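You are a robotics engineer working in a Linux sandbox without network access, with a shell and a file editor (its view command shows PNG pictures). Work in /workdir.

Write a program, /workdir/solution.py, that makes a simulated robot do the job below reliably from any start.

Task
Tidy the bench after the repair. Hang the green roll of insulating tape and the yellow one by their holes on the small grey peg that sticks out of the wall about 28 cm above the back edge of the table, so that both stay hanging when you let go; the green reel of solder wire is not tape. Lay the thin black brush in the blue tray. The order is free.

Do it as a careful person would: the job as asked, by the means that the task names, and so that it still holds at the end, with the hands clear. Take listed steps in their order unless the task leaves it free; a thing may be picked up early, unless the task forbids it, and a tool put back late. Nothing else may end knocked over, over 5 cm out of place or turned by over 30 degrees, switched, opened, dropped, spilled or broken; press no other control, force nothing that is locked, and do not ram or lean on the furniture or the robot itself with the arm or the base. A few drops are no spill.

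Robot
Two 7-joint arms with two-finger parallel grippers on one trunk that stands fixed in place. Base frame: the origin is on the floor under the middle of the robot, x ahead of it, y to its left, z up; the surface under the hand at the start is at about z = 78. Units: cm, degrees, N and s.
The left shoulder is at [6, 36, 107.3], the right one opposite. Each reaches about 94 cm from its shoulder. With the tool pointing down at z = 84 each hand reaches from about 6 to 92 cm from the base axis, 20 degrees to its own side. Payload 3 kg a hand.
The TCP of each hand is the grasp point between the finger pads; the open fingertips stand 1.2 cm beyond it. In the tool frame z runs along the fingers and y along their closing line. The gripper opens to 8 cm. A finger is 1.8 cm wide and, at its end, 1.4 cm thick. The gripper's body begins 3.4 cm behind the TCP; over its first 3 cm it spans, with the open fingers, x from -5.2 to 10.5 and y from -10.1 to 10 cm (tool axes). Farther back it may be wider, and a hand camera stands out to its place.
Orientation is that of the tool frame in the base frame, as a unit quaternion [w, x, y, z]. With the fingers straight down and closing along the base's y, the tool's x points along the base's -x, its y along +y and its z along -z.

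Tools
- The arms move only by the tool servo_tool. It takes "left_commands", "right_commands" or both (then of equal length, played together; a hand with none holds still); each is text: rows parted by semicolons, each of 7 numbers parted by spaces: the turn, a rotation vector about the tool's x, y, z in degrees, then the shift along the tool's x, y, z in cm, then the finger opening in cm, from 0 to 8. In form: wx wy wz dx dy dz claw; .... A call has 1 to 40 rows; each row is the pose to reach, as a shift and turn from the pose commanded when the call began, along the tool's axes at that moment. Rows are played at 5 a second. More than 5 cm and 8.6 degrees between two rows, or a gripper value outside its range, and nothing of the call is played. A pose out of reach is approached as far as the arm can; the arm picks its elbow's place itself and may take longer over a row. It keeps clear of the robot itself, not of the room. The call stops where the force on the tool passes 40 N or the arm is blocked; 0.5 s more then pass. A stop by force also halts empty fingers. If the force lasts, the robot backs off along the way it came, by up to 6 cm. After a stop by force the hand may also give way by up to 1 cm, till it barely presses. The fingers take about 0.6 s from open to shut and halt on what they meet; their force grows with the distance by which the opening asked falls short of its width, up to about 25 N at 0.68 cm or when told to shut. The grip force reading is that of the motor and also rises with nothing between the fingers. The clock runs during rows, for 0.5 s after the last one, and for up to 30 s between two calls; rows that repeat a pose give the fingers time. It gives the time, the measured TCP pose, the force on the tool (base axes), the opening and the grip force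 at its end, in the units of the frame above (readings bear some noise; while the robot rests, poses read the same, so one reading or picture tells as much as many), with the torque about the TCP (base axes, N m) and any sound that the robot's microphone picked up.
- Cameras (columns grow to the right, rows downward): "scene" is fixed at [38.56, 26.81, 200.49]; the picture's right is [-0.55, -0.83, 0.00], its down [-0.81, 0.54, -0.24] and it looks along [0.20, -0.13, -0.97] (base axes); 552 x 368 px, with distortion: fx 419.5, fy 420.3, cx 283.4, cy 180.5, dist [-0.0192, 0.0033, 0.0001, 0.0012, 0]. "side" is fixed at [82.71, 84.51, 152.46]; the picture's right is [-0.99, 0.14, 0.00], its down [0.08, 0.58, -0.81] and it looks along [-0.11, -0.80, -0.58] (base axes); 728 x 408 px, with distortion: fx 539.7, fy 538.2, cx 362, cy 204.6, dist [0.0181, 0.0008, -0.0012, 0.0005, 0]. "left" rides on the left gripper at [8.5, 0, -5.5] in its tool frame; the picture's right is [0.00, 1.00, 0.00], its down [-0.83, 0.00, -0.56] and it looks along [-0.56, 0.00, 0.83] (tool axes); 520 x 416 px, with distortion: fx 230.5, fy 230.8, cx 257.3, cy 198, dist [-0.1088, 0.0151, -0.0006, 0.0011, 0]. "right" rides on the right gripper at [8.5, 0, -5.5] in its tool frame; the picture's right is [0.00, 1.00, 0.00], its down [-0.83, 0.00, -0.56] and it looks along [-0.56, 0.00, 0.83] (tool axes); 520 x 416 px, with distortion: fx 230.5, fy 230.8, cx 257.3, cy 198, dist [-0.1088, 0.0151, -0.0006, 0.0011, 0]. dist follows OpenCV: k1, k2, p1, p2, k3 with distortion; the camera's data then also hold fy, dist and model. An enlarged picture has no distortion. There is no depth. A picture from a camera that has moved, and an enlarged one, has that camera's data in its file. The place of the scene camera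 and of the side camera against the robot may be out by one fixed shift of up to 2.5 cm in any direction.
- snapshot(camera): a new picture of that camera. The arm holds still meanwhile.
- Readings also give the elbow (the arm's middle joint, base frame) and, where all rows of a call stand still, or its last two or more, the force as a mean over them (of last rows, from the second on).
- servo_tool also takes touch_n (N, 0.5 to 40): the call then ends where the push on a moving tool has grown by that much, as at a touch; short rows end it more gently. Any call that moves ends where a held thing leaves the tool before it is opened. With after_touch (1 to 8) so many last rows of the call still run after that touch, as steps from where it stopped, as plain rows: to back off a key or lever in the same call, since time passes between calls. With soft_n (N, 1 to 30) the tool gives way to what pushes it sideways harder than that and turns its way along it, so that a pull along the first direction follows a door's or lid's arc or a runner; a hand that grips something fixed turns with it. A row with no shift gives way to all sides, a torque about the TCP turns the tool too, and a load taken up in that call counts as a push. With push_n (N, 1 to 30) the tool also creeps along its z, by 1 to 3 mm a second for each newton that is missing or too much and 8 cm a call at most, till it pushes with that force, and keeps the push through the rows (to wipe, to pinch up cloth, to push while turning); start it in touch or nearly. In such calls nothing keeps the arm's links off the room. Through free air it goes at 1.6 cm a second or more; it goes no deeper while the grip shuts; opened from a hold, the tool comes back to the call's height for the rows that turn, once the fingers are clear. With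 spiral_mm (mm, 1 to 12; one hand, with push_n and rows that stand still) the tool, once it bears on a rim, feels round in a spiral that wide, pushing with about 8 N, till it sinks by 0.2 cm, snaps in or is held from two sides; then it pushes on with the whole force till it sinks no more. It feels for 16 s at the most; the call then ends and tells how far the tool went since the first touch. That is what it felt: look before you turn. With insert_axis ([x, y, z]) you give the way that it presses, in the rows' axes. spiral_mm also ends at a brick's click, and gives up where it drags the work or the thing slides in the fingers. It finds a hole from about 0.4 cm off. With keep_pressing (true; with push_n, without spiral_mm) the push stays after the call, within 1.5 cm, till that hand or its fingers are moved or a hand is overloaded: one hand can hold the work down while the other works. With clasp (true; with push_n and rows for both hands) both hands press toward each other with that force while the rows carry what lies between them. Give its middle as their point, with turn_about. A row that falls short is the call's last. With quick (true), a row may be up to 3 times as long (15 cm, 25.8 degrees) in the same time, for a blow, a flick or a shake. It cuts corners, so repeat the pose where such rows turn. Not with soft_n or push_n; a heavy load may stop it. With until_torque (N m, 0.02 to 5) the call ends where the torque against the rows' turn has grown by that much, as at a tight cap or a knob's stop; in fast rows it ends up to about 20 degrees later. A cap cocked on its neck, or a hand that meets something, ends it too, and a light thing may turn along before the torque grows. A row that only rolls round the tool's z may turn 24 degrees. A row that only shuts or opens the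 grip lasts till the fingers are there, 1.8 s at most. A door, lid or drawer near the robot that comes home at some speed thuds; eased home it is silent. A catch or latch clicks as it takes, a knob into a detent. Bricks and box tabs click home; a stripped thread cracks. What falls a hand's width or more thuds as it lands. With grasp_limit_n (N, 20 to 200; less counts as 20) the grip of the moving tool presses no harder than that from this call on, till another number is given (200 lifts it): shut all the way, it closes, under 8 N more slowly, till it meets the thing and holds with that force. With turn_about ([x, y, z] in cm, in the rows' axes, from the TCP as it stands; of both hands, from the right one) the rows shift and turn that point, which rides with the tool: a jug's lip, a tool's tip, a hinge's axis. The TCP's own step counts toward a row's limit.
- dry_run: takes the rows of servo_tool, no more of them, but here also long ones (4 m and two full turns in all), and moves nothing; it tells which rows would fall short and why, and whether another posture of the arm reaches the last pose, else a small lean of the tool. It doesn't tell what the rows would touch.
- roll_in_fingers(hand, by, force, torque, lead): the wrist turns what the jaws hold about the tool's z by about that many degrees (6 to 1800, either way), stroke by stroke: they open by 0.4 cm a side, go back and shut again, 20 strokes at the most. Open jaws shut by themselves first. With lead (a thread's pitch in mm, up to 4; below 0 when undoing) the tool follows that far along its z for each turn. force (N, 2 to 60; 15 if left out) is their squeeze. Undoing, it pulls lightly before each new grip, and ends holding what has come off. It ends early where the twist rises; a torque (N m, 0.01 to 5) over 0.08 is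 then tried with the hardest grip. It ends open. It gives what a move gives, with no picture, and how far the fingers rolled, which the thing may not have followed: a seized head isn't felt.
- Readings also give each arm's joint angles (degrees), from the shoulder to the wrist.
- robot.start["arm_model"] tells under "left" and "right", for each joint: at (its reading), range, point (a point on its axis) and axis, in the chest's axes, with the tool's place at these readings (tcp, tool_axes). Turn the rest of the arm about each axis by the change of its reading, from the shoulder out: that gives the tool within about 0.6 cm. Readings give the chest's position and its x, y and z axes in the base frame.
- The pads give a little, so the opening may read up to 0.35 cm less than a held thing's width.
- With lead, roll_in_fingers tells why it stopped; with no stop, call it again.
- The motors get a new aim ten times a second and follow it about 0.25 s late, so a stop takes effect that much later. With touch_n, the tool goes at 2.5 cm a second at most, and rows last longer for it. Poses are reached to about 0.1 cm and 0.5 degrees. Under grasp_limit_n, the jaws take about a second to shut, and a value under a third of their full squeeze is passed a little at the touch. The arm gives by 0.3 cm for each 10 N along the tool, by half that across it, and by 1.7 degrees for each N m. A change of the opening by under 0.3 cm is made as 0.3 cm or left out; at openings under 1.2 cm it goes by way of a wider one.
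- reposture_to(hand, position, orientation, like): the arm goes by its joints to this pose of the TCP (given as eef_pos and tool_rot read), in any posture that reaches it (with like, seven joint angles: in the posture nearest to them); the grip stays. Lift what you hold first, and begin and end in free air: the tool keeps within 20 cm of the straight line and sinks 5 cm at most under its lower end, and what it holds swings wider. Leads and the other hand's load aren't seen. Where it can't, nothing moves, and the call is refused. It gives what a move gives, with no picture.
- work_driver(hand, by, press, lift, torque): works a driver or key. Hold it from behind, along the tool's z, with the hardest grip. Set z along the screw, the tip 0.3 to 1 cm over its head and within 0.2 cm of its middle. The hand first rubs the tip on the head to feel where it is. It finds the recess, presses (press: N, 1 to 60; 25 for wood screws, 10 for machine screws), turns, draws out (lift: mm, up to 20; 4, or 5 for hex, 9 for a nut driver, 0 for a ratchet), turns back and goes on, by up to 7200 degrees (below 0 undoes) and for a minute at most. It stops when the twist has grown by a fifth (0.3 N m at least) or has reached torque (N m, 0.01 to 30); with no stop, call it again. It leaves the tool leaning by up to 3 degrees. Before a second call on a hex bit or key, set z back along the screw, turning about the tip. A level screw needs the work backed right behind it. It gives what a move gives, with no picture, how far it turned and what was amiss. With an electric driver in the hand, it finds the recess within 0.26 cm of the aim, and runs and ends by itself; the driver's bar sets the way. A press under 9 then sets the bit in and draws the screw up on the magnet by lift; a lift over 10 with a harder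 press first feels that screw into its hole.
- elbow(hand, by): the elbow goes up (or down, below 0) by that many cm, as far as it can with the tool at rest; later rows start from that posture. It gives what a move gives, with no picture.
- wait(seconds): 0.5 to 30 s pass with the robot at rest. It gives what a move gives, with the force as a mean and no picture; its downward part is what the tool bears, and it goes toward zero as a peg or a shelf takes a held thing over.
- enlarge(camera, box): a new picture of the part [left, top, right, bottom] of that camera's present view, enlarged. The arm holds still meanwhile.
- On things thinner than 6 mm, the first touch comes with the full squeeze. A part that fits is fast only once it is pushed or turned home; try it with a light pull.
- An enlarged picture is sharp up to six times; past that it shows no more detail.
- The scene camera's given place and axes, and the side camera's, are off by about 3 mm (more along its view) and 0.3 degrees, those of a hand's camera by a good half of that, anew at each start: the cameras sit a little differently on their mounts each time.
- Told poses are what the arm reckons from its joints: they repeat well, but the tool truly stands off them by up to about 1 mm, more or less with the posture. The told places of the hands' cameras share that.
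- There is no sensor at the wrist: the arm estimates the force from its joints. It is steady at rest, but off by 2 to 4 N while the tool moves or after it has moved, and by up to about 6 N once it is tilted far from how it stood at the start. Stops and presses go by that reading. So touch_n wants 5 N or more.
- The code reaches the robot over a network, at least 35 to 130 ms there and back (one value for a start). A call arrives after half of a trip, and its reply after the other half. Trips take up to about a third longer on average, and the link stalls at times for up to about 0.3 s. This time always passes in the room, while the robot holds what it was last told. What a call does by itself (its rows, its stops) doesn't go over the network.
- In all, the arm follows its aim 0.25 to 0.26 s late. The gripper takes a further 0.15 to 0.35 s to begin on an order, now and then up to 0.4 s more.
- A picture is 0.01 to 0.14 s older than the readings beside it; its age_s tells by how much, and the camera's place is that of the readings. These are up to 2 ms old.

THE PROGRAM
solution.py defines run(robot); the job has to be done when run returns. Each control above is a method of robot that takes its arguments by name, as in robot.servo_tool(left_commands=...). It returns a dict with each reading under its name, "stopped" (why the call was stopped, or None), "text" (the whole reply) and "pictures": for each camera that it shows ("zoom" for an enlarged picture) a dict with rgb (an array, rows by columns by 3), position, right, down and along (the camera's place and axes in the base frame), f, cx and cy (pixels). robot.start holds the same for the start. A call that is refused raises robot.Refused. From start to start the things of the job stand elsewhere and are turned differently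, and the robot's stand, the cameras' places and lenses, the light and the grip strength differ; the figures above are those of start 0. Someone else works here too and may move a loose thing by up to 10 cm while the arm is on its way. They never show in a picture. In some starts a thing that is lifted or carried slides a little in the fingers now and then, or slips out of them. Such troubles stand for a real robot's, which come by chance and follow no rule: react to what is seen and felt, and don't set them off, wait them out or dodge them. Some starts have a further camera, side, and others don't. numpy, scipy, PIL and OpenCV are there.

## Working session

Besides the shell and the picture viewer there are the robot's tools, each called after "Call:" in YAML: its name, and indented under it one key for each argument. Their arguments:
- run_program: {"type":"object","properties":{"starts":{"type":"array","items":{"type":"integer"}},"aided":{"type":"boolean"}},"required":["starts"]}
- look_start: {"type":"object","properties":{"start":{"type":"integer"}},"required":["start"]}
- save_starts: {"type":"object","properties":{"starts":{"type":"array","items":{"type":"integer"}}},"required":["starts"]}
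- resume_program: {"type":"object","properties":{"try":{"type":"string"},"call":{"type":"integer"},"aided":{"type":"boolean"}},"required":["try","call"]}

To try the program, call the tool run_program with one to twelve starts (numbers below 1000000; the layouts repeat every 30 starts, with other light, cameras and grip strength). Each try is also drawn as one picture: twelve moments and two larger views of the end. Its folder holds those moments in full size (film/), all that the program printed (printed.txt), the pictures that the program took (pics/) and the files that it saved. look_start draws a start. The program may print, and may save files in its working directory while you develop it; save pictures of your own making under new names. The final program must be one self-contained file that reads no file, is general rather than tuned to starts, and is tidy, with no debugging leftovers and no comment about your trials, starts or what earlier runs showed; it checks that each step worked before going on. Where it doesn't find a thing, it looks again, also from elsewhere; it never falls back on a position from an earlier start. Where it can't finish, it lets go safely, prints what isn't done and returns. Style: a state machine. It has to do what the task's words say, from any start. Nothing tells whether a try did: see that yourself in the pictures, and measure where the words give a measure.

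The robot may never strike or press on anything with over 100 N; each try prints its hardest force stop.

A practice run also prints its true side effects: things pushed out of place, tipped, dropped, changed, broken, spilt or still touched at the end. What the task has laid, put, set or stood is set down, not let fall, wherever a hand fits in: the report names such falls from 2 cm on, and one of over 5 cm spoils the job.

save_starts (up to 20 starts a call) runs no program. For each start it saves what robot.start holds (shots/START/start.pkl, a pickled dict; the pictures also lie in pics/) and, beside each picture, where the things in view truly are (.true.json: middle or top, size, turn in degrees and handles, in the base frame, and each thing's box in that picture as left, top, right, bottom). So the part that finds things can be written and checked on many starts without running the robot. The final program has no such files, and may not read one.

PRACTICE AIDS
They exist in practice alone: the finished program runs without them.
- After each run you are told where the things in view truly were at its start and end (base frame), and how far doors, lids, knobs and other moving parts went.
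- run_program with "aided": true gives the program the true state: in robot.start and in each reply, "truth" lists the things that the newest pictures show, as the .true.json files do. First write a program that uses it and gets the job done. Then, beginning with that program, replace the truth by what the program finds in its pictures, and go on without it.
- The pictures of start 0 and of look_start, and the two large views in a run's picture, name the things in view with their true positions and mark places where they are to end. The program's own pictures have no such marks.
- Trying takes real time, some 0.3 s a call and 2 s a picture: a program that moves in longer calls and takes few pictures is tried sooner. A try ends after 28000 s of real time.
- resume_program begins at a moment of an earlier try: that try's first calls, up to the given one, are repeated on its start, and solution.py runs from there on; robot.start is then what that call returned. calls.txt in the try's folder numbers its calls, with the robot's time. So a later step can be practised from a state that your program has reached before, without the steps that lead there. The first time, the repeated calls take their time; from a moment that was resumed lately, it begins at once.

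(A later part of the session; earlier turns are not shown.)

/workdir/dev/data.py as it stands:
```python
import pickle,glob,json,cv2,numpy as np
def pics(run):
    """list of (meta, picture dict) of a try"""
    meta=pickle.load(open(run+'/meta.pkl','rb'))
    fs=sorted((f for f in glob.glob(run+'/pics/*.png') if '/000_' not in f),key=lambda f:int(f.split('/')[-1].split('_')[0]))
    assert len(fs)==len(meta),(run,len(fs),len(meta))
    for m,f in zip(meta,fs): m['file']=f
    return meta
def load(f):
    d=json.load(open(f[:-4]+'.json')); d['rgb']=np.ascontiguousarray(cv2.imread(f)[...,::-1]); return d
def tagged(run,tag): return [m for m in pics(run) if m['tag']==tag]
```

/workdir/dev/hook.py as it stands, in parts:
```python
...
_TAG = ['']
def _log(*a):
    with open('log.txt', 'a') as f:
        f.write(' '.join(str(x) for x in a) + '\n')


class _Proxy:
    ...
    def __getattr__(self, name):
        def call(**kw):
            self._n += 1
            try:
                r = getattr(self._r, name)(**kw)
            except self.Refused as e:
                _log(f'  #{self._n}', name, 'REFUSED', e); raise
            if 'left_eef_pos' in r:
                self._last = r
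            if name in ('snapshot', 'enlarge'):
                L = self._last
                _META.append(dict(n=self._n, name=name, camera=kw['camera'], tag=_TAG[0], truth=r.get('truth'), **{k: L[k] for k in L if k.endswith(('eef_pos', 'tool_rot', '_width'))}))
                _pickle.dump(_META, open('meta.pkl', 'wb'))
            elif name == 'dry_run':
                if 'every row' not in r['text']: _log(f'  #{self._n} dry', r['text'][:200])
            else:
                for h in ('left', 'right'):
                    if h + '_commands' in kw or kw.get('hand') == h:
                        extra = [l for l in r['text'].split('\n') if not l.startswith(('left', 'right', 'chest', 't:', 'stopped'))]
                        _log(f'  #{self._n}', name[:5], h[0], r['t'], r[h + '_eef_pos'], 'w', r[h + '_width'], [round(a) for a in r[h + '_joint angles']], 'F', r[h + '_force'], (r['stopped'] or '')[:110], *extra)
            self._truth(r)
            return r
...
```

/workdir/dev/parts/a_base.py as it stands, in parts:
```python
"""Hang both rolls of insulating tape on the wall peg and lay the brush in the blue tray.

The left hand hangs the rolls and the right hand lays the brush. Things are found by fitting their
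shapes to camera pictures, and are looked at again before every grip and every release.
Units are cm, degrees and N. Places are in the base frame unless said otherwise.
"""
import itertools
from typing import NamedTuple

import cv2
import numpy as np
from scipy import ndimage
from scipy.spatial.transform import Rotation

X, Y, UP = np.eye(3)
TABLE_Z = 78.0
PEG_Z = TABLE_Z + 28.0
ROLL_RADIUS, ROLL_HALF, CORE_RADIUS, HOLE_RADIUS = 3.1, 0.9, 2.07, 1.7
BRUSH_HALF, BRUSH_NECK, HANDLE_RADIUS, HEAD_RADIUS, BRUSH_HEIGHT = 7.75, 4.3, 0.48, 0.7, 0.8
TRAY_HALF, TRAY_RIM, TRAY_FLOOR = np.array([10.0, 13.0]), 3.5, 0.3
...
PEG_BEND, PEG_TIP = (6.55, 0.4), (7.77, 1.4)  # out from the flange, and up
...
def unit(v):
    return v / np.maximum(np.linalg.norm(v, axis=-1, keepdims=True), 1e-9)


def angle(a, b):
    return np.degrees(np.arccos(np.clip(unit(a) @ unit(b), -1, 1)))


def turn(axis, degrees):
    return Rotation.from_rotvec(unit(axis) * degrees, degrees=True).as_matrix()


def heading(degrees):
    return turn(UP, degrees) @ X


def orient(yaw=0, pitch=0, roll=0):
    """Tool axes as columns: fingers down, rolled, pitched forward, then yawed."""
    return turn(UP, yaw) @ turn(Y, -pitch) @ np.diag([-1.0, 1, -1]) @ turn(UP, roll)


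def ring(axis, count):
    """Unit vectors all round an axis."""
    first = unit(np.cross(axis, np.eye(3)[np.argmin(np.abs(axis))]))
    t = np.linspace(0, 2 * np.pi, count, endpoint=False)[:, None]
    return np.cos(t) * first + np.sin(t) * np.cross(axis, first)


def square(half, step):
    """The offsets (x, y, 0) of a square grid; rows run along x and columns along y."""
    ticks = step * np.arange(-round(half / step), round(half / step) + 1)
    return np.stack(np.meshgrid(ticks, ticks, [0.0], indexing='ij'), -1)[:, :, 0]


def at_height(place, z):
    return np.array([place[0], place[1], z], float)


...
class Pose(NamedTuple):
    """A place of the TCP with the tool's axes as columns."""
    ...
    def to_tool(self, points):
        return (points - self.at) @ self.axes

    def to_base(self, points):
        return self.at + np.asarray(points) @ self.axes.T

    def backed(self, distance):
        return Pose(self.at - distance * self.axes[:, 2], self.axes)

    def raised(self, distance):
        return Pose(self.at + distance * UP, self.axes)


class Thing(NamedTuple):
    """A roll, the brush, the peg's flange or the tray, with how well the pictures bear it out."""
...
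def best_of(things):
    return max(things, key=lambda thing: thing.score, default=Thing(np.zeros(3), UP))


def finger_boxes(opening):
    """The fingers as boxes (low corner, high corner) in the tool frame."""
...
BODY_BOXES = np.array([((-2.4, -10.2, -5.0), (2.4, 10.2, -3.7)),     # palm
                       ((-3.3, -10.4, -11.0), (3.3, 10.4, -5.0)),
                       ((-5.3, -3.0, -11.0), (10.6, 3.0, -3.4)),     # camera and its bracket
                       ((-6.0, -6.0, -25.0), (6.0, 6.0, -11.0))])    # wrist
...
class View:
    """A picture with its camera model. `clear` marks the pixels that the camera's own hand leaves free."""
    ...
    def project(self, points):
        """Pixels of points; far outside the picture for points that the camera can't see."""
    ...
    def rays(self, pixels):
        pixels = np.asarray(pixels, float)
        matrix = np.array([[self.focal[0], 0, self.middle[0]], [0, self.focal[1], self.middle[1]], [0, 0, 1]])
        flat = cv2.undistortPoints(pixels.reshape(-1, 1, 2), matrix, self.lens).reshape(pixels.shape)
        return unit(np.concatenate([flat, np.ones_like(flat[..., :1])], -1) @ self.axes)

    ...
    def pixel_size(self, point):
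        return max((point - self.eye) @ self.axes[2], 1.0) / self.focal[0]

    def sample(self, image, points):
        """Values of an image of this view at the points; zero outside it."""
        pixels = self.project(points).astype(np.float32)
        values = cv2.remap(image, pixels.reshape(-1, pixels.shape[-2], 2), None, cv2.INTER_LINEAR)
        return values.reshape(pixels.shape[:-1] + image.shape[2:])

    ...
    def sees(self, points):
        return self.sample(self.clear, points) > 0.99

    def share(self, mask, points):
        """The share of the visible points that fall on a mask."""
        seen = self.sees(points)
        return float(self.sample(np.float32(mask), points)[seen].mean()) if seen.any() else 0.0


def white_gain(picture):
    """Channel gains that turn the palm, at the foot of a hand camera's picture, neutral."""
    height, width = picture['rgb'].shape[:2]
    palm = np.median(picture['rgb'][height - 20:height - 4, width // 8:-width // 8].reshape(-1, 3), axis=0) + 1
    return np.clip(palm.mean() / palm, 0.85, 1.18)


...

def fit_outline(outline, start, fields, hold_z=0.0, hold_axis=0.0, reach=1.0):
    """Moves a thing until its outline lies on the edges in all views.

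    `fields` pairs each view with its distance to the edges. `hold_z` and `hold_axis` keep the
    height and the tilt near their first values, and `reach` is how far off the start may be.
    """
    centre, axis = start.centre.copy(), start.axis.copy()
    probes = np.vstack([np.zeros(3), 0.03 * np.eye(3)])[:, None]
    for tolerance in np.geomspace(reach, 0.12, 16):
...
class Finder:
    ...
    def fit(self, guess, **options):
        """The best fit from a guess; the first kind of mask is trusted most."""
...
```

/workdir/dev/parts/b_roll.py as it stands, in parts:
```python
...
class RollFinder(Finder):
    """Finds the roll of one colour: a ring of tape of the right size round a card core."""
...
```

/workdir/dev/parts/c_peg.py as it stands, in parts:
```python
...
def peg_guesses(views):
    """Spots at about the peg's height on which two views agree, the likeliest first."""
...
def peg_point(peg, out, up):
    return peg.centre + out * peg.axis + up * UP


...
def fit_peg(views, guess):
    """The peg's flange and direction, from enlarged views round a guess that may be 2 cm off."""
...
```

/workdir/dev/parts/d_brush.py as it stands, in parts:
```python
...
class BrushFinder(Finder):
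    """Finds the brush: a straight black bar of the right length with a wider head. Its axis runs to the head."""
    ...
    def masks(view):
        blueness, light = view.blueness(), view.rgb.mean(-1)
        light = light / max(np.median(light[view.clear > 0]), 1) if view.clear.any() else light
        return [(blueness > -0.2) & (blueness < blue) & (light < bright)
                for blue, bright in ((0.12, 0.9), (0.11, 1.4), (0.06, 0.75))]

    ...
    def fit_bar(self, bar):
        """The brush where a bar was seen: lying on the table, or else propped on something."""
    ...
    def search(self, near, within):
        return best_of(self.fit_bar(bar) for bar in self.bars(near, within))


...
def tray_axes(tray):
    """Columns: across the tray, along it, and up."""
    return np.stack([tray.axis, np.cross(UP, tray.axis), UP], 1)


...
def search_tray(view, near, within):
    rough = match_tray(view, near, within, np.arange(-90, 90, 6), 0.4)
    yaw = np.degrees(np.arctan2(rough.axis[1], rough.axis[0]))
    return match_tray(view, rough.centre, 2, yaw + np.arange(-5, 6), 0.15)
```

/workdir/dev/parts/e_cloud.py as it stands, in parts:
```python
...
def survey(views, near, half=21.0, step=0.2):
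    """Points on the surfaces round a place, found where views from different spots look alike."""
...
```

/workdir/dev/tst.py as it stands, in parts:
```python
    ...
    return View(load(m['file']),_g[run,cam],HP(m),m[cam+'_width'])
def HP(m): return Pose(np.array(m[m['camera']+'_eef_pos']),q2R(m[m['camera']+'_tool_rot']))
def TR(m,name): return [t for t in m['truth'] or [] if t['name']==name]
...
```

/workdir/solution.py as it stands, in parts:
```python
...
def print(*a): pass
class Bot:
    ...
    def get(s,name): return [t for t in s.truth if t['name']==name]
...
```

View /workdir/view/m.png

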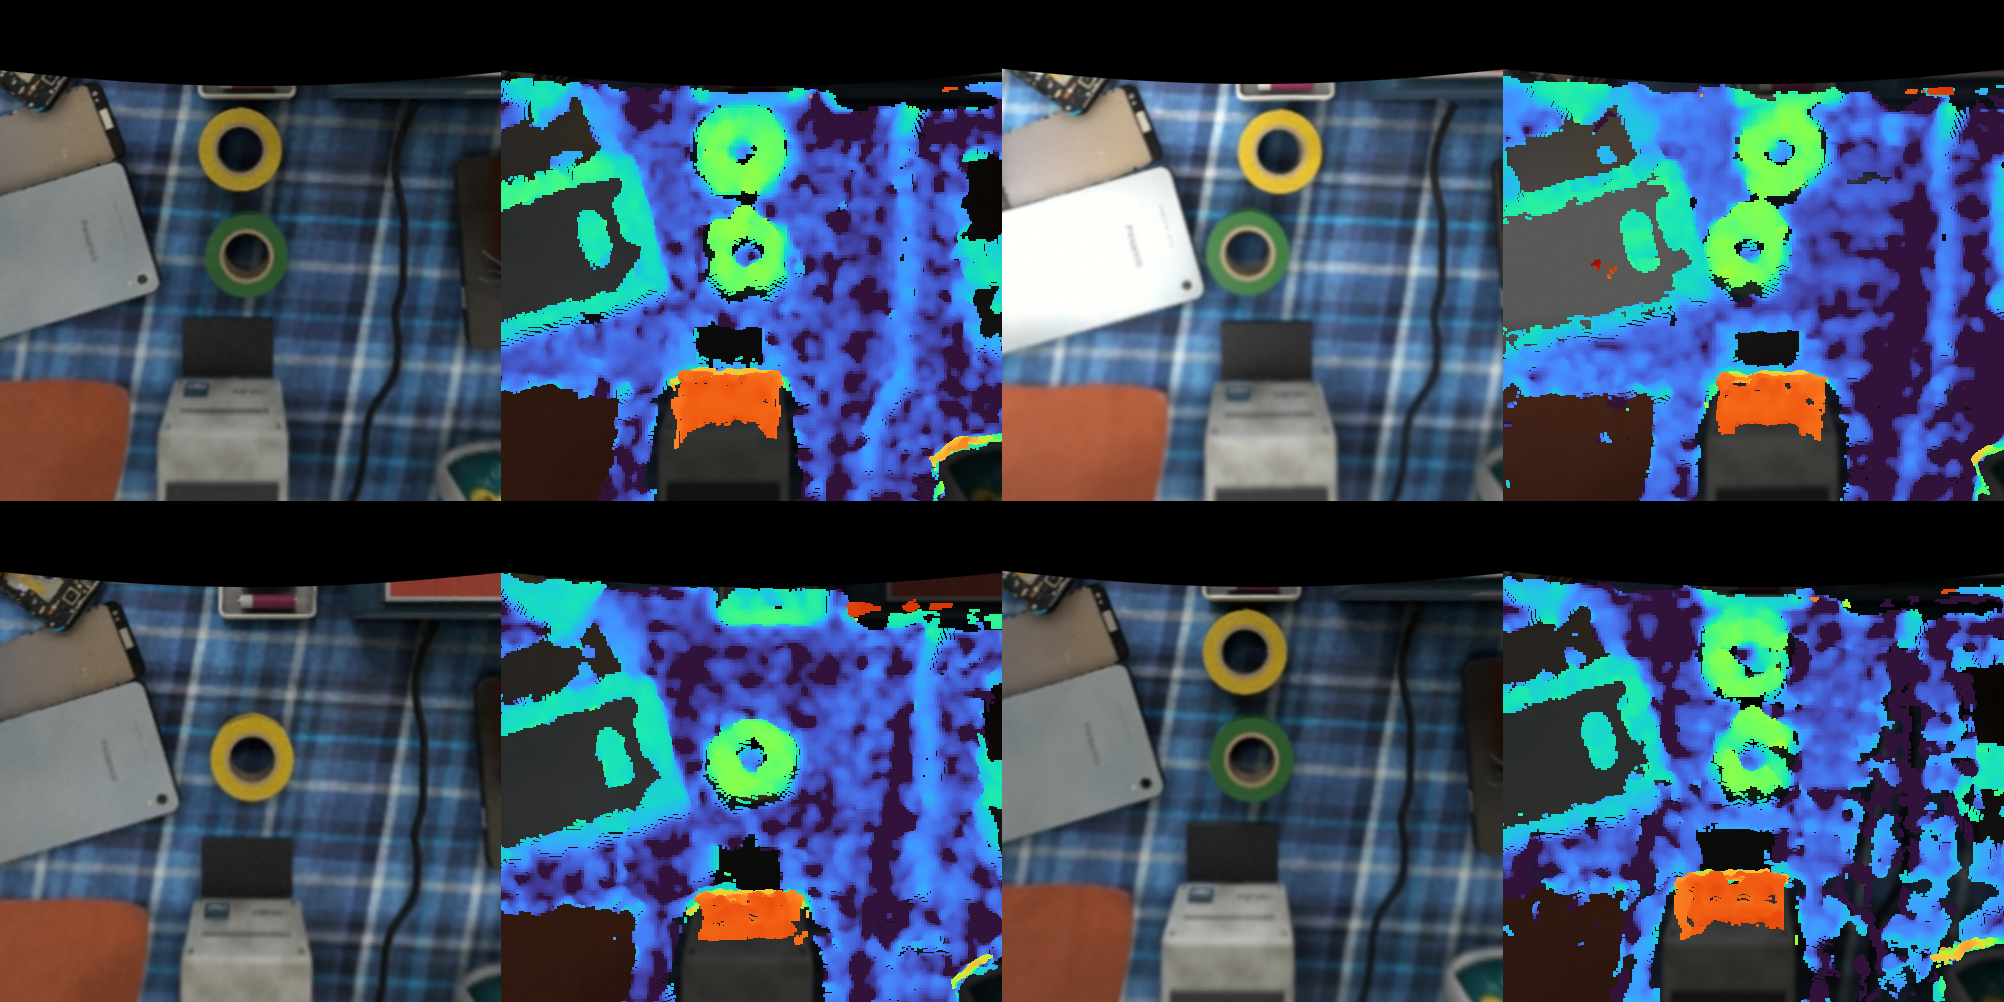

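```bash
cd /workdir && cat >> dev/parts/e_cloud.py <<'E'


def obstacles_in(points):
    """The points that stand above the table; what rises to the survey's top is taken to go on upward."""
    tall = points[points[:, 2] > TABLE_Z + 12]
    return np.vstack([points[points[:, 2] > TABLE_Z + 0.4]] + [tall + rise * UP for rise in (4, 8, 12)])


def apart_from_roll(points, roll):
    along = (points - roll.centre) @ roll.axis
    out = np.linalg.norm(points - roll.centre - along[:, None] * roll.axis, axis=1)
    return points[(out > ROLL_RADIUS + 0.6) | (np.abs(along) > ROLL_HALF + 0.9)]


def apart_from_brush(points, brush):
    along = np.clip((points - brush.centre) @ brush.axis, -BRUSH_HALF, BRUSH_HALF)
    return points[np.linalg.norm(points - brush.centre - along[:, None] * brush.axis, axis=1) > 1.25]


def lowest_corner(pose, boxes):
    return pose.at[2] + (boxes * pose.axes[2]).min(1).sum(1).min()


def crowding(pose, openings, obstacles):
    """How hard the hand, coming in along its z, would run into things; about 1 for a graze."""
    fingers = np.vstack([finger_boxes(opening) for opening in openings])
    if lowest_corner(pose, fingers) < TABLE_Z + 0.1 or lowest_corner(pose, BODY_BOXES) < TABLE_Z + 1:
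        return np.inf
    local, cost = pose.to_tool(obstacles), 0.0
    for boxes, margin, weight in ((fingers, 0.5, 0.02), (BODY_BOXES, 1.0, 0.03)):
        low, high = boxes[:, :1], boxes[:, 1:]
        close = local[np.all(local < boxes.max((0, 1)) + margin, axis=1)]
        gap = np.maximum((close - high).max(-1), (low - close)[..., :2].max(-1)).min(0)
        cost += weight * np.sum(np.clip(1 - gap / margin, 0, 2) ** 2)
    return cost


# ---------------------------------------------------------------- ways to grip and to set down

class Plan(NamedTuple):
    """A pose at which to grip or let go, the opening to use there, and what speaks against it."""
    pose: Pose
    opening: float
    cost: float


def axes_from(closing, pointing):
    return np.stack([np.cross(closing, pointing), closing, pointing], 1)


def lifted_clear(pose, floor, opening):
    """The pose, raised as far as the fingertips need to clear a floor."""
    return pose.raised(max(floor + 0.25 - lowest_corner(pose, finger_boxes(opening)), 0))


def roll_grips(roll):
    """Grips across the roll's outside. Those along its axis leave the hole free for the peg."""
    for closing, lean in itertools.product(ring(roll.axis, 24), range(-90, 91, 15)):
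        pointing = turn(closing, lean) @ -roll.axis
        slant = angle(pointing, -UP)
        if slant > 46:
            continue
        for depth in (0.65, 1.0, 1.35):
            pose = lifted_clear(Pose(roll.centre - depth * pointing, axes_from(closing, pointing)), TABLE_Z, 8)
            shallow = max(pose.to_tool(roll.centre)[2] - 0.7, 0)
            cost = 0.03 * min(abs(lean), 45) + 1.5 * (abs(lean) > 15) + 0.015 * slant + 3 * shallow ** 2 + shallow
            if shallow < 0.8:
                yield Plan(pose, 8.0, cost)
                yield Plan(pose, 7.3, cost + 0.4)


def roll_rests(held, points, near):
    """Poses that set a held roll down on bare table, as flat as the hand can."""
    spots = (at_height(near, TABLE_Z) + square(12, 1.5)).reshape(-1, 3)
    table = points[np.abs(points[:, 2] - TABLE_Z) < 0.4]
    room = cKDTree(np.vstack([obstacles_in(points), 1e3 * X])[:, :2]).query(spots[:, :2], k=6)[0][:, -1]
    bare = cKDTree(table[:, :2]).query_ball_point(spots[:, :2], 5.0, return_length=True) / 1960
    costs = np.maximum(6.5 - room, 0) + 4 * np.maximum(0.8 - bare, 0) + 0.05 * np.linalg.norm(spots - near, axis=1)
    for spot in np.argsort(costs)[:4]:
        for yaw, pitch in itertools.product(range(-120, 121, 30), (0, 15, 30, 42, -15, -30)):
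            axes = orient(yaw, pitch)
            upright = abs((axes @ held.axis)[2])
            height = ROLL_HALF * upright + ROLL_RADIUS * np.sqrt(max(1 - upright ** 2, 0)) + 0.15
            pose = lifted_clear(Pose(spots[spot] + height * UP - axes @ held.centre, axes), TABLE_Z, 8)
            if upright > 0.4:
                yield Plan(pose, 8.0, costs[spot] + height + 0.01 * abs(pitch))


def brush_grips(brush):
    """Grips across the handle, square to it, near the brush's middle."""
    level = unit(np.cross(UP, brush.axis))
    pointing = unit(np.cross(level, brush.axis))
    for way, along, depth in itertools.product((1, -1), (0.5, 2.3, -1.5, -3.5), (0.6, 1.0)):
        at = brush.centre + along * brush.axis - depth * pointing
        pose = lifted_clear(Pose(at, axes_from(way * level, pointing)), TABLE_Z - 0.1, 4)
        for opening in (3.6, 2.2):
            yield Plan(pose, opening, 0.25 * abs(along - 0.5) + 2 * (depth - 0.6) + 0.4 * (opening < 3))


def tray_floor(view, tray):
    """A grid on the tray's floor, and where on it something lies."""
    offsets = square(TRAY_HALF[1], 0.2)
    grid = at_height(tray.centre, TABLE_Z + TRAY_FLOOR) + offsets @ tray_axes(tray).T
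    inside = np.all(np.abs(offsets[..., :2]) < TRAY_HALF - 1.5, axis=-1) & view.sees(grid)
    blueness = view.sample(view.blueness(), grid)
    taken = ndimage.binary_opening(blueness < 0.55 * np.median(blueness[inside]), iterations=1)
    return grid, inside & ~taken, inside & taken


def brush_rests(held, tray, taken):
    """Poses that lay a held brush on the tray's floor, with it and the fingers clear of walls and contents."""
    def wall_room(points):
        return (TRAY_HALF - 0.4 - np.abs((points - tray.centre) @ tray_axes(tray))[..., :2]).min(-1)

    contents = cKDTree(np.vstack([taken, 1e3 * X])[:, :2])
    spine = held.centre + np.linspace(-BRUSH_HALF, BRUSH_HALF, 13)[:, None] * held.axis
    tips, knuckles = (np.array([[x, y, 0] for x in (-0.9, 0.9) for y in (-out, out)]) for out in (2.4, 3.3))
    height = TABLE_Z + TRAY_FLOOR + max(held.centre[2] + BRUSH_HEIGHT, 1.35)
    spots = (at_height(tray.centre, height) + square(10, 0.4) @ tray_axes(tray).T).reshape(-1, 1, 3)
    for yaw in range(0, 360, 15):
        axes = tray_axes(tray) @ orient(yaw)
        brush_at, tips_at, knuckles_at = (spots + part @ axes.T for part in (spine, tips, knuckles))
        walls = np.minimum(wall_room(brush_at).min(1) - 1.2, wall_room(knuckles_at).min(1))
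        things = np.minimum(contents.query(brush_at[..., :2])[0].min(1) - HEAD_RADIUS,
                            contents.query(tips_at[..., :2])[0].min(1))
        costs = np.where(walls > 0.3, 2 * np.clip(1.1 - walls, 0, 1) + 2 * np.clip(0.9 - things, 0, 1.5), np.inf)
        costs += 0.02 * np.linalg.norm(spots[:, 0] - tray.centre, axis=1)
        for _ in range(3):
            best = np.argmin(costs)
            yield Plan(Pose(spots[best, 0], axes), 1.9, costs[best])
            costs[np.linalg.norm(spots[:, 0] - spots[best], axis=1) < 4] = np.inf


def lies_in(tray, brush):
    ends = (brush.centre + np.outer((-BRUSH_HALF, BRUSH_HALF), brush.axis) - tray.centre) @ tray_axes(tray)
    return bool(np.all(np.abs(ends[:, :2]) < TRAY_HALF - 0.2) and np.all(ends[:, 2] < -0.8))
E
cat > dev/parts/f_arm.py <<'E'


# ---------------------------------------------------------------- an arm and its camera

class Setback(Exception):
    """A step did not work; the message says what was seen or felt."""


class Arm:
    CAMERA = np.array([8.5, 0, -5.5])

    def __init__(self, robot, side):
        self.robot, self.side = robot, side
        self.reading = robot.start
        self.shoulder = np.array([6.0, 36.0 if side == 'left' else -36.0, 107.3])
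        self.parked = Pose(self.shoulder * [1, 1.15, 1] + [42, 0, 10], orient())
        self.posture = robot.start[side + '_joint angles']
        self.opening = 8.0
        self.gain = None
        self.trail = []  # the poses that lead back out to free air

    @property
    def pose(self):
        w, x, y, z = self.reading[self.side + '_tool_rot']
        return Pose(np.array(self.reading[self.side + '_eef_pos'], float), Rotation.from_quat([x, y, z, w]).as_matrix())

    @property
    def width(self):
        return self.reading[self.side + '_width']

    def _rows(self, poses):
        here = self.pose
        rows = [(*Rotation.from_matrix(here.axes.T @ pose.axes).as_rotvec(degrees=True),
                 *here.to_tool(pose.at), self.opening) for pose in poses]
        return {self.side + '_commands': ';'.join(' '.join(f'{value:.3f}' for value in row) for row in rows)}

    def _path(self, goals, step):
        poses = [self.pose]
        for goal in goals:
            last = poses[-1]
            swing = Rotation.from_matrix(last.axes.T @ goal.axes).as_rotvec(degrees=True)
            count = int(max(np.linalg.norm(swing) / 7, np.linalg.norm(goal.at - last.at) / step)) + 1
            poses += [Pose(last.at + part * (goal.at - last.at),
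                           last.axes @ Rotation.from_rotvec(part * swing, degrees=True).as_matrix())
                      for part in np.arange(1, count + 1) / count]
        return poses[1:]

    def off(self, goal):
        """How far the hand is from a pose, with ten degrees counted as a centimetre."""
        swing = np.degrees(Rotation.from_matrix(self.pose.axes.T @ goal.axes).magnitude())
        return max(np.linalg.norm(self.pose.at - goal.at), swing / 10)

    def move(self, *goals, step=3.0, touch=None):
        """Goes straight from pose to pose. With `touch` it ends at that force; any other stop is a setback."""
        poses = self._path(goals, step)
        for first in range(0, len(poses), 24):
            guard = {'touch_n': touch} if touch else {}
            self.reading = self.robot.servo_tool(**self._rows(poses[first:first + 24]), **guard)
            stop = self.reading['stopped']
            if stop and touch and 'as was asked' in stop:
                return
            if stop:
                raise Setback(stop.split(';')[0])

    def go(self, *goals, **options):
        """Moves, and makes sure that the hand has arrived."""
        self.move(*goals, **options)
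        if self.off(goals[-1]) > 0.3:
            self.move(goals[-1], **options)
        if self.off(goals[-1]) > 0.8:
            raise Setback(f'the {self.side} hand fell short of its aim')

    def advance(self, *goals):
        """Goes in among things, and remembers the way out."""
        for goal in goals:
            self.trail.append(self.pose)
            self.go(goal)

    def feel(self, goal, touch=9, step=1.2):
        """Goes slowly toward a pose until something is touched; tells how far short of it the hand ended."""
        self.trail.append(self.pose)
        self.move(goal, step=step, touch=touch)
        return np.linalg.norm(self.pose.at - goal.at)

    def retreat(self, steps=None):
        for _ in range(len(self.trail) if steps is None else steps):
            self.move(self.trail[-1], step=2.0)
            self.trail.pop()

    def jaws(self, opening):
        self.opening = opening
        self.reading = self.robot.servo_tool(**self._rows([self.pose]))

    def reaches(self, *goals):
        """Whether the arm can follow these poses one after another."""
        try:
            return 'short' not in self.robot.dry_run(**self._rows(goals))['text']
        except self.robot.Refused:
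            return False

    def park(self):
        self.opening = 8.0
        self.move(self.parked)
        twisted = np.abs(np.subtract(self.reading[self.side + '_joint angles'], self.posture)[[2, 4]]).max() > 70
        if twisted or self.off(self.parked) > 2:
            x, y, z, w = Rotation.from_matrix(self.parked.axes).as_quat().tolist()
            self.reading = self.robot.reposture_to(hand=self.side, position=self.parked.at.tolist(),
                                                   orientation=[w, x, y, z], like=self.posture)

    def wrist_turn(self, pose):
        """How far a pose's yaw is from the direction in which the arm reaches out to it."""
        out, facing = pose.at - self.shoulder, np.cross(pose.axes[:, 1], UP)
        return (np.degrees(np.arctan2(facing[1], facing[0]) - np.arctan2(out[1], out[0])) + 180) % 360 - 180

    def look(self):
        picture = self.robot.snapshot(camera=self.side)['pictures'][self.side]
        if self.gain is None:
            self.gain = white_gain(picture)
        return View(picture, self.gain, self.pose, self.width)

    def zoom(self, view, point, radius):
        """An enlarged picture of what lies round a point in the present view."""
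        half = max(radius / view.pixel_size(point), 35)
        middle = np.clip(view.project(point), 20, view.size - 20)
        box = np.concatenate([np.maximum(middle - half, 0), np.minimum(middle + half, view.size)])
        picture = self.robot.enlarge(camera=self.side, box=[int(edge) for edge in box])['pictures']['zoom']
        return View(picture, self.gain, self.pose, self.width)

    def vantage(self, place, back=7.0, aside=0.0):
        """A pose high over the bench from which a place is in the free part of the picture."""
        eye = np.array([np.clip(place[0] - back, 20, 68), place[1] + aside, TABLE_Z + 32])
        axes = orient(0, np.clip(np.degrees(np.arctan2(place[0] - eye[0], 31)) - 23, -25, 25))
        return Pose(eye - axes @ self.CAMERA, axes)

    def look_from(self, pose):
        self.opening = 8.0
        self.move(pose)
        return self.look()

    def look_round(self, place, back=7.0):
        """Five views of a place from spots close together."""
        middle = self.vantage(place, back)
        return [self.look_from(Pose(middle.at + shift, middle.axes)) for shift in (0, 5 * Y, 3.5 * X, -5 * Y, -4 * X)]
E
cat > dev/parts/g_job.py <<'E'


# ---------------------------------------------------------------- the state machine

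class State(Enum):
    NEXT_TASK = auto()
    FIND_PEG = auto()
    FIND_ROLL = auto()
    GRIP_ROLL = auto()
    CARRY_ROLL = auto()
    HANG_ROLL = auto()
    CHECK_ROLL = auto()
    FIND_TRAY = auto()
    FIND_BRUSH = auto()
    GRIP_BRUSH = auto()
    LAY_BRUSH = auto()
    CHECK_BRUSH = auto()
    RECOVER = auto()
    PUT_DOWN = auto()
    FINISH = auto()
    DONE = auto()


@dataclass
class Task:
    """One thing to put away, and what is known about it so far."""
    name: str
    arm: Arm
    colour: str = None    # of a roll; None for the brush
    thing: Thing = None   # where it was last seen or lost
    held: Thing = None    # how it sits in the tool frame, while the hand has it
    grip: Plan = None
    points: np.ndarray = None  # the surfaces round it
    laid: bool = False
    done: bool = False
    tries: int = 0
    trouble: str = 'not tried'
    failed: list = field(default_factory=list)  # poses at which the hand met something


class Job:
    MAX_TRIES = 9
    WALL_LOOKOUTS = (38, 22, 6, 54, -10)
    ROLL_LOOKOUTS = ((72, 22), (72, 0), (72, 44), (48, 22), (90, 22), (48, 48), (48, -4), (28, 22))
    TRAY_LOOKOUTS = ((34, -30), (34, -4), (34, -56), (56, -30), (56, -4))
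    BRUSH_LOOKOUTS = ((33, 0), (33, -26), (33, 20), (52, 0), (52, -26), (33, -50))

    def __init__(self, robot):
        self.robot = robot
        self.left, self.right = Arm(robot, 'left'), Arm(robot, 'right')
        self.tasks = [Task('the green roll', self.left, 'green'), Task('the yellow roll', self.left, 'yellow'),
                      Task('the brush', self.right)]
        self.task = None
        self.peg = self.tray = None
        self.tray_free = self.tray_taken = self.tray_points = None
        self.clearing = None  # where a roll has lain flat, and the surfaces round that place

    def run(self):
        state = State.NEXT_TASK
        while state is not State.DONE:
            try:
                state = getattr(self, state.name.lower())()
            except (Setback, self.robot.Refused) as setback:
                state = self.after_setback(state, setback)

    def after_setback(self, state, setback):
        if state is State.FINISH:
            return State.DONE
        task = self.task
        task.tries, task.trouble = task.tries + 1, str(setback)
        print(f'{task.name}: {setback}')
        if task.tries > self.MAX_TRIES + 3:
            return State.FINISH
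        return State.RECOVER

    # ---- shared steps

    def next_task(self):
        self.task = next((task for task in self.tasks if not task.done and task.tries < self.MAX_TRIES), None)
        if self.task is None:
            return State.FINISH
        idle = self.right if self.task.arm is self.left else self.left
        if idle.off(idle.parked) > 2:
            idle.park()
        if self.task.colour:
            return State.FIND_ROLL if self.peg else State.FIND_PEG
        return State.FIND_TRAY

    def views_to_search(self, lookouts):
        """Views with the place that each is of: where the thing was last, the lookouts, then the fixed cameras."""
        task = self.task
        places = [task.thing.centre] if task.thing else []
        for place in places + [at_height(lookout, TABLE_Z) for lookout in lookouts]:
            yield task.arm.look_from(task.arm.vantage(place)), place
        task.arm.park()
        for camera in ('scene', 'side'):
            if camera in self.robot.start.get('pictures', {}):
                yield View(self.robot.snapshot(camera=camera)['pictures'][camera]), at_height(lookouts[0], TABLE_Z)

    def choose(self, plans, points, width, way_in):
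        """The plan that keeps the hand clearest, among those that the arm can follow."""
        arm, obstacles, rated = self.task.arm, obstacles_in(points), []
        for plan in plans:
            wrist = arm.wrist_turn(plan.pose)
            if -100 < wrist < 110 and plan.cost < np.inf:
                near = obstacles[np.linalg.norm((obstacles - plan.pose.at)[:, :2], axis=1) < 18]
                again = sum(np.linalg.norm(pose.at - plan.pose.at) < 1.5 and
                            angle(pose.axes[:, 1], plan.pose.axes[:, 1]) < 20 for pose in self.task.failed)
                cost = plan.cost + crowding(plan.pose, (plan.opening, width), near) + 0.003 * abs(wrist) + 3 * again
                rated.append(plan._replace(cost=cost))
        beyond_reach = []
        for plan in sorted(rated, key=lambda plan: plan.cost):
            if plan.cost > 18 or len(beyond_reach) > 25:
                break
            if any(np.abs(np.vstack(pose) - np.vstack(plan.pose)).max() < 0.8 and
                   np.allclose(pose.axes, plan.pose.axes, atol=0.1) for pose in beyond_reach):
                continue
            if arm.reaches(*way_in(plan.pose), plan.pose):
                return plan
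            beyond_reach.append(plan.pose)
        raise Setback('there is no room within reach for the hand')

    @staticmethod
    def way_down(pose):
        """Where the hand turns, clear of what stands at the back of the bench, and where it starts its way in."""
        hover = pose.backed(9)
        return Pose(np.array([min(hover.at[0], 76), hover.at[1], hover.at[2] + 6]), pose.axes), hover

    def see(self, guess, **options):
        """The task's thing in a new picture, fitted from a guess."""
        views = [self.task.arm.look()]
        finder = RollFinder(views, self.task.colour) if self.task.colour else BrushFinder(views)
        return finder.fit(guess, **options)

    def take(self, widths):
        """Closes the fingers on the thing, after seeing from above and from close by that it is still there."""
        task, arm = self.task, self.task.arm
        pose, keep = task.grip.pose, {'hold_z': 1e3, 'hold_axis': 1e4}
        arm.opening = task.grip.opening
        turning, hover = self.way_down(pose)
        arm.go(turning)
        arm.advance(hover)
        seen = self.see(task.thing, **keep)
        shift = (seen.centre - task.thing.centre) * [1, 1, 0]
        if seen.score < 0.5 * task.thing.score or np.linalg.norm(shift) > 1.2:
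            raise Setback('it is no longer where it was seen')
        task.thing, pose = seen, Pose(pose.at + shift, pose.axes)
        short = arm.feel(pose)
        seen = self.see(task.thing, **keep)
        if seen.score < 0.3 * task.thing.score or np.linalg.norm(seen.centre - task.thing.centre) > 0.7:
            raise Setback('it is no longer where it was seen')
        if short > 0.5:
            task.failed.append(pose)
            raise Setback('the hand met something on its way down')
        task.grip = task.grip._replace(pose=arm.pose)
        task.held = Thing(arm.pose.to_tool(seen.centre), seen.axis @ arm.pose.axes)
        task.laid = False
        arm.jaws(0)
        if not widths[0] < arm.width < widths[1]:
            task.failed.append(pose)
            self.let_go(task.grip.opening)
            raise Setback('the fingers did not close on it as they should')

    def let_go(self, opening):
        arm = self.task.arm
        arm.jaws(opening)
        if arm.width < opening - 0.5:
            arm.jaws(opening)
        self.task.held = None

    def note_hold(self, **options):
        """Sees how the thing sits in the fingers; tells whether the picture showed it well."""
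        task, pose = self.task, self.task.arm.pose
        seen = self.see(Thing(pose.to_base(task.held.centre), pose.axes @ task.held.axis), **options)
        if seen.score > 0.45:
            task.held = Thing(pose.to_tool(seen.centre), seen.axis @ pose.axes)
        return seen.score > 0.45

    def recover(self):
        """Gets the hand out into free air; what it still holds is then put down."""
        task, arm = self.task, self.task.arm
        if task.held:
            arm.jaws(0)
            if arm.width < (1.3 if task.colour else 0.4):
                task.thing = Thing(at_height(arm.pose.at, TABLE_Z), UP)
                self.let_go(8.0 if task.colour else 1.9)
        arm.retreat()
        if task.held:
            return State.PUT_DOWN
        if arm.pose.at[2] < TABLE_Z + 16:
            arm.move(Pose(at_height(arm.pose.at, TABLE_Z + 16), arm.pose.axes))
        if task.colour and self.peg and task.thing and np.linalg.norm((task.thing.centre - self.peg.centre)[:2]) < 10:
            return State.CHECK_ROLL
        if task.tries % 3 == 0:
            arm.park()
        return State.NEXT_TASK

    def put_down(self):
        """Sets the held thing down on the table: the brush where it lay, a roll flat on a bare spot."""
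        task, arm = self.task, self.task.arm
        if task.colour:
            near, points = self.clearing or (task.thing.centre, task.points)
            plan = self.choose(roll_rests(task.held, points, near), points, arm.width, self.way_down)
        else:
            plan = task.grip
        height = max(arm.pose.at[2], plan.pose.at[2] + 10)
        arm.go(Pose(at_height(arm.pose.at, height), arm.pose.axes), self.way_down(plan.pose)[0])
        arm.advance(plan.pose.backed(6))
        if arm.feel(plan.pose) > 1.8:
            task.failed.append(plan.pose)
            raise Setback('the hand met something as it put it down')
        task.thing = Thing(arm.pose.to_base(task.held.centre), UP)
        self.let_go(plan.opening)
        arm.retreat()
        return State.NEXT_TASK

    def finish(self):
        for task in self.tasks:
            if not task.done:
                print(f'Not done: {task.name} is not put away ({task.trouble}).')
        for task in self.tasks:
            if task.held:
                self.task = task
                task.arm.move(Pose(at_height(task.arm.pose.at, TABLE_Z + 2), task.arm.pose.axes), touch=8)
                self.let_go(task.grip.opening)
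                task.arm.move(task.arm.pose.raised(15))
        for arm in (self.left, self.right):
            arm.retreat()
            arm.park()
        return State.DONE

    # ---- the rolls

    def at_peg(self, peg, out, aside, up, pitch, roll):
        """A pose placed from the peg's flange and facing the wall."""
        yaw = np.degrees(np.arctan2(-peg.axis[1], -peg.axis[0]))
        return Pose(peg_point(peg, out, up) + aside * heading(yaw + 90), orient(yaw, pitch, roll))

    def way_to_peg(self):
        """The hand turns on its side as it rises, so that its camera keeps to the right of the peg."""
        return self.at_peg(self.peg, 26.5, -4, -3, 25, -45), self.at_peg(self.peg, 18.5, -2, 3, 50, -90)

    def find_peg(self):
        arm, views = self.left, []
        for y in self.WALL_LOOKOUTS:
            views.append(arm.look_from(Pose(np.array([70.0, y, PEG_Z + 14]), orient(0, 26))))
            for guess in peg_guesses(views)[:3]:
                if not views[-1].sees(guess.centre[None])[0]:
                    continue
                peg = fit_peg([arm.zoom(views[-1], peg_point(guess, 3, 0), 7)], guess)
                if peg.score < 0.6:
                    continue
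                peg, close = Thing(peg.centre, -X), []
                for place in ((20, 0, 12, 35, -45), (15, -1, 4, 58, -90), (21, -4, 0, 48, -60)):
                    view = arm.look_from(self.at_peg(peg, *place))
                    close.append(arm.zoom(view, peg_point(peg, 4, 0.5), 7))
                peg = fit_peg(close, peg)
                arm.move(self.at_peg(peg, 28, -4, 2, 25, -30))
                if peg.score > 0.6:
                    self.peg = peg
                    return State.FIND_ROLL
                break
        self.task.tries += 3
        raise Setback('the peg is not in sight')

    def find_roll(self):
        task, arm = self.task, self.task.arm
        for view, place in self.views_to_search(self.ROLL_LOOKOUTS):
            roll = RollFinder([view], task.colour).search(place, 45)
            if roll.score < 0.3:
                continue
            views = arm.look_round(roll.centre)
            near = roll.centre
            roll = RollFinder(views, task.colour).search(near, 12)
            if roll.score < 0.7 or roll.axis[2] < 0.7:
                slanting = [arm.look_from(arm.vantage(near, *spot)) for spot in ((7, 14), (20, 0), (7, -14))]
                roll = RollFinder(views[:1] + slanting, task.colour).search(near, 12)
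            if roll.score < 0.55:
                continue
            task.thing, task.points = roll, apart_from_roll(survey(views, roll.centre), roll)
            if roll.axis[2] > 0.98 and roll.centre[2] < TABLE_Z + 1.4 and roll.centre[0] < 80:
                self.clearing = roll.centre, task.points
            return State.GRIP_ROLL
        task.thing = None
        task.tries += 3
        raise Setback('it is not in sight')

    def grip_roll(self):
        task = self.task
        task.grip = self.choose(roll_grips(task.thing), task.points, 2 * ROLL_RADIUS, self.way_down)
        self.take(widths=(5.4, 6.7))
        task.arm.retreat(1)
        self.check_roll_hold()
        task.arm.retreat()
        return State.CARRY_ROLL

    def check_roll_hold(self):
        task = self.task
        if not self.note_hold() or task.arm.width < 5.4:
            raise Setback('it is not seen to be in the fingers as it was gripped')
        centre, axis = task.held.centre, task.held.axis
        if abs(axis[2]) < np.cos(np.radians(21)) or abs(centre[0]) > 1.0 or centre[2] > 1.7:
            raise Setback('it sits askew or too far out in the fingers to be hung')

    def threading(self, out, up):
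        """The pose that has the held roll's middle this far out from the peg's flange, and this far up."""
        pose = self.at_peg(self.peg, out, 0, up, 70, -90)
        centre = self.task.held.centre
        return Pose(pose.at - pose.axes @ [centre[0], 0, max(centre[2], 0.6)], pose.axes)

    def carry_roll(self):
        arm = self.task.arm
        first, second = self.way_to_peg()
        arm.go(first)
        arm.advance(second, self.threading(PEG_TIP[0] + 3.0, PEG_TIP[1] + 1.0))
        self.check_roll_hold()
        return State.HANG_ROLL

    def hang_roll(self):
        """Passes the hole over the hook, and lets go once the rod is seen to run through it."""
        task, arm = self.task, self.task.arm
        arm.advance(self.threading(PEG_TIP[0] + 2.0, PEG_TIP[1] + 0.7))
        if arm.feel(self.threading(PEG_BEND[0], PEG_BEND[1] + 0.1), touch=8, step=0.7) < 0.5:
            arm.feel(self.threading(PEG_BEND[0] - 1.8, -0.25), touch=8, step=0.7)
        self.note_hold()
        offset = arm.pose.to_base(task.held.centre) - self.peg.centre
        out = offset @ self.peg.axis
        if out > PEG_BEND[0] - 0.7 or np.linalg.norm(offset - out * self.peg.axis - 0.3 * UP) > HOLE_RADIUS:
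            if not any(other.done and other.colour for other in self.tasks):
                task.failed.append(arm.pose)
            raise Setback('it did not go onto the peg')
        task.thing = Thing(arm.pose.to_base(task.held.centre), self.peg.axis)
        self.let_go(8.0)
        arm.retreat(4)
        return State.CHECK_ROLL

    def check_roll(self):
        """Looks at the peg: the roll must hang from it, and the tape of one hung earlier must show behind."""
        task, arm = self.task, self.task.arm
        first, second = self.way_to_peg()
        if not arm.trail:
            arm.go(first)
            arm.advance(second)
        else:
            arm.retreat(1)
        view = arm.look()
        view = arm.zoom(view, peg_point(self.peg, 3, -1.2), 8)
        arm.retreat()
        finder = RollFinder([view], task.colour)
        roll = best_of(finder.fit(Thing(peg_point(self.peg, out, -1.2), self.peg.axis)) for out in (2, 4, 5.5))
        out = (roll.centre - self.peg.centre) @ self.peg.axis
        task.done = roll.score > 0.45 and out < PEG_TIP[0] and np.linalg.norm(roll.centre - peg_point(self.peg, out, -1.2)) < 1.2
        for other in self.tasks:
            if other.done and other.colour and other is not task:
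                other.done = self.shows_on_peg(view, other.colour)
                other.thing = None if other.done else Thing(at_height(peg_point(self.peg, 11, 0), TABLE_Z), UP)
        if not task.done:
            task.thing = Thing(at_height(peg_point(self.peg, 11, 0), TABLE_Z), UP)
            raise Setback('it is not seen hanging on the peg')
        return State.NEXT_TASK

    def shows_on_peg(self, view, colour):
        rims = [peg_point(self.peg, out, -1.2) + 2.8 * ring(self.peg.axis, 40) for out in np.arange(0.5, 6, 0.5)]
        return view.share(RollFinder([view], colour).masks(view)[0], np.vstack(rims)) > 0.03

    # ---- the brush

    def find_tray(self):
        arm = self.task.arm
        places = [self.tray.centre] if self.tray else []
        for place in places + [at_height(lookout, TABLE_Z) for lookout in self.TRAY_LOOKOUTS]:
            tray = search_tray(arm.look_from(arm.vantage(place, back=3)), place, 22)
            if tray.score < 0.45:
                continue
            views = arm.look_round(tray.centre, back=3)
            tray = search_tray(views[0], tray.centre, 10)
            if tray.score > 0.55:
                grid, free, taken = tray_floor(views[0], tray)
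                self.tray, self.tray_free, self.tray_taken = tray, grid[free], grid[taken]
                self.tray_points = survey(views, tray.centre)
                return State.FIND_BRUSH
        self.task.tries += 3
        raise Setback('the tray is not in sight')

    def find_brush(self):
        task, arm = self.task, self.task.arm
        for view, place in self.views_to_search(self.BRUSH_LOOKOUTS):
            bars = BrushFinder([view]).bars(place, 30)
            if np.linalg.norm(view.eye - arm.pose.at) < 12:
                bars = [BrushFinder([arm.zoom(view, bar.centre, 11)]).fit_bar(bar) for bar in bars[:1]] + bars[1:]
                if bars and bars[0].score < 0.8:
                    bars[1:] = [BrushFinder([arm.zoom(view, bar.centre, 11)]).fit_bar(bar) for bar in bars[1:]]
                else:
                    bars = bars[:1]
            bar = best_of(bars)
            if bar.score < 0.35:
                continue
            views = arm.look_round(bar.centre)
            brush = BrushFinder(views).search(bar.centre, 10)
            if brush.score < 0.5:
                continue
            task.thing, task.points = brush, apart_from_brush(survey(views, brush.centre), brush)
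            task.done = task.laid and lies_in(self.tray, brush)
            return State.NEXT_TASK if task.done else State.GRIP_BRUSH
        task.thing = None
        task.tries += 3
        raise Setback('it is not in sight')

    def grip_brush(self):
        task = self.task
        try:
            task.grip = self.choose(brush_grips(task.thing), task.points, 2 * HANDLE_RADIUS, self.way_down)
        except Setback:
            if not lies_in(self.tray, task.thing):
                raise
            task.done = True
            return State.NEXT_TASK
        self.take(widths=(0.45, 1.7))
        return State.LAY_BRUSH

    def lay_brush(self):
        """Carries the brush low over the bench, and lets go when it rests on the tray's floor."""
        task, arm = self.task, self.task.arm
        start, points = arm.pose, np.vstack([task.points, self.tray_points])
        arm.trail.clear()
        arm.go(Pose(at_height(start.at, max(start.at[2] + 3, TABLE_Z + 6.5)), start.axes), step=1.5)
        self.note_hold(hold_z=3, hold_axis=30)
        rests = brush_rests(task.held, self.tray, apart_from_brush(self.tray_taken, task.thing))
        plan = self.choose(rests, apart_from_brush(self.tray_points, task.thing), arm.width, lambda pose: [pose.raised(5)])
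        track = cKDTree(np.linspace(start.at, plan.pose.at, 30)[:, :2])
        tops = np.sort(points[track.query(points[:, :2])[0] < BRUSH_HALF + 1, 2])
        hang = max(task.held.centre[2] + BRUSH_HALF * abs(task.held.axis[2]) + HEAD_RADIUS, 1.2)
        height = max(tops[-25:][0], TABLE_Z + TRAY_RIM + 0.3) + hang + 1.2
        arm.go(Pose(at_height(start.at, max(height, arm.pose.at[2])), start.axes),
               Pose(at_height(plan.pose.at, height), plan.pose.axes))
        self.check_tray_unmoved()
        if arm.feel(plan.pose, touch=8, step=1.0) > 1.3:
            task.failed.append(plan.pose)
            raise Setback('the hand met something on its way into the tray')
        task.thing = Thing(arm.pose.to_base(task.held.centre), arm.pose.axes @ task.held.axis)
        self.let_go(plan.opening)
        task.laid = True
        arm.trail = [arm.pose.raised(10)]
        arm.retreat()
        return State.CHECK_BRUSH

    def check_tray_unmoved(self):
        """The floor must be blue, and its contents not, where they were."""
        view = self.task.arm.look()
        pose, held = self.task.arm.pose, self.task.held
        blue = view.blueness() > 0.15

        def beside_brush(points):
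            return points[np.abs(view.rays(view.project(points)) @ pose.axes[:, 1]) > 0.2][::3]

        free, taken = (beside_brush(points[view.sees(points[:30000])]) for points in (self.tray_free, self.tray_taken))
        if len(free) > 50 and view.share(blue, free) < 0.88 or len(taken) > 50 and view.share(blue, taken) > 0.35:
            raise Setback('the tray is no longer where it was seen')

    def check_brush(self):
        task, arm = self.task, self.task.arm
        view = arm.look_from(arm.vantage(self.tray.centre, back=3))
        tray = search_tray(view, self.tray.centre, 10)
        brush = BrushFinder([arm.zoom(view, task.thing.centre, 11)]).fit(task.thing, hold_z=1e3, hold_axis=1e5)
        task.done = tray.score > 0.55 and brush.score > 0.6 and lies_in(tray, brush)
        if not task.done:
            raise Setback('it is not seen lying in the tray')
        return State.NEXT_TASK


def run(robot):
    Job(robot).run()
E
python3 - <<'E'
p='/workdir/dev/parts/a_base.py'; s=open(p).read()
s=s.replace('import itertools\nfrom typing import NamedTuple\n','import itertools\nfrom dataclasses import dataclass, field\nfrom enum import Enum, auto\nfrom typing import NamedTuple\n').replace('from scipy.spatial.transform','from scipy.spatial import cKDTree\nfrom scipy.spatial.transform')
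open(p,'w').write(s)
E
cat > dev/hook2.py <<'E'

_job_run = Job.run
def _wrap(name):
    f = getattr(Job, name)
    def g(self, *a, **k):
        if name.upper() in State.__members__:
            _TAG[0] = name; _log('STATE', name, self.task.name if self.task else '')
        r = f(self, *a, **k)
        if name == 'see': _log('   see', np.round(r.centre, 2), np.round(r.axis, 2), round(r.score, 2), 'tool', np.round(self.task.arm.pose.to_tool(r.centre), 2))
        if name == 'choose': _log('   plan', np.round(r.pose.at, 2), 'wrist', round(self.task.arm.wrist_turn(r.pose)), 'z', np.round(r.pose.axes[:, 2], 2), r.opening, 'cost', round(r.cost, 2))
        if name == 'after_setback': _log('!! SETBACK', a[0].name, a[1])
        if name in ('find_roll', 'find_brush') and self.task.thing: _log('   found', np.round(self.task.thing.centre, 2), np.round(self.task.thing.axis, 2), round(self.task.thing.score, 2))
        if name == 'find_peg': _log('   peg', np.round(self.peg.centre, 2), np.round(self.peg.axis, 3), round(self.peg.score, 2))
        if name == 'find_tray': _log('   tray', np.round(self.tray.centre, 2), np.round(self.tray.axis, 3), round(self.tray.score, 2))
        if name == 'finish': _log('RESULT', [(t.done, t.tries) for t in self.tasks])
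        return r
    setattr(Job, name, g)
for _n in [s.name.lower() for s in State if s.name != 'DONE'] + ['see', 'choose', 'after_setback']: _wrap(_n)
E
cat > dev/build.sh <<'E'
#!/bin/bash
# build.sh dev [extra files] | final
cd /workdir
if [ "$1" = final ]; then cat dev/parts/*.py > solution.py; else shift; cat dev/parts/*.py dev/hook.py dev/hook2.py "$@" > solution.py; fi
python3 -m py_compile solution.py && wc -l solution.py; rm -rf __pycache__
E
chmod +x dev/build.sh; dev/build.sh dev
```

```text
1384 solution.py
```

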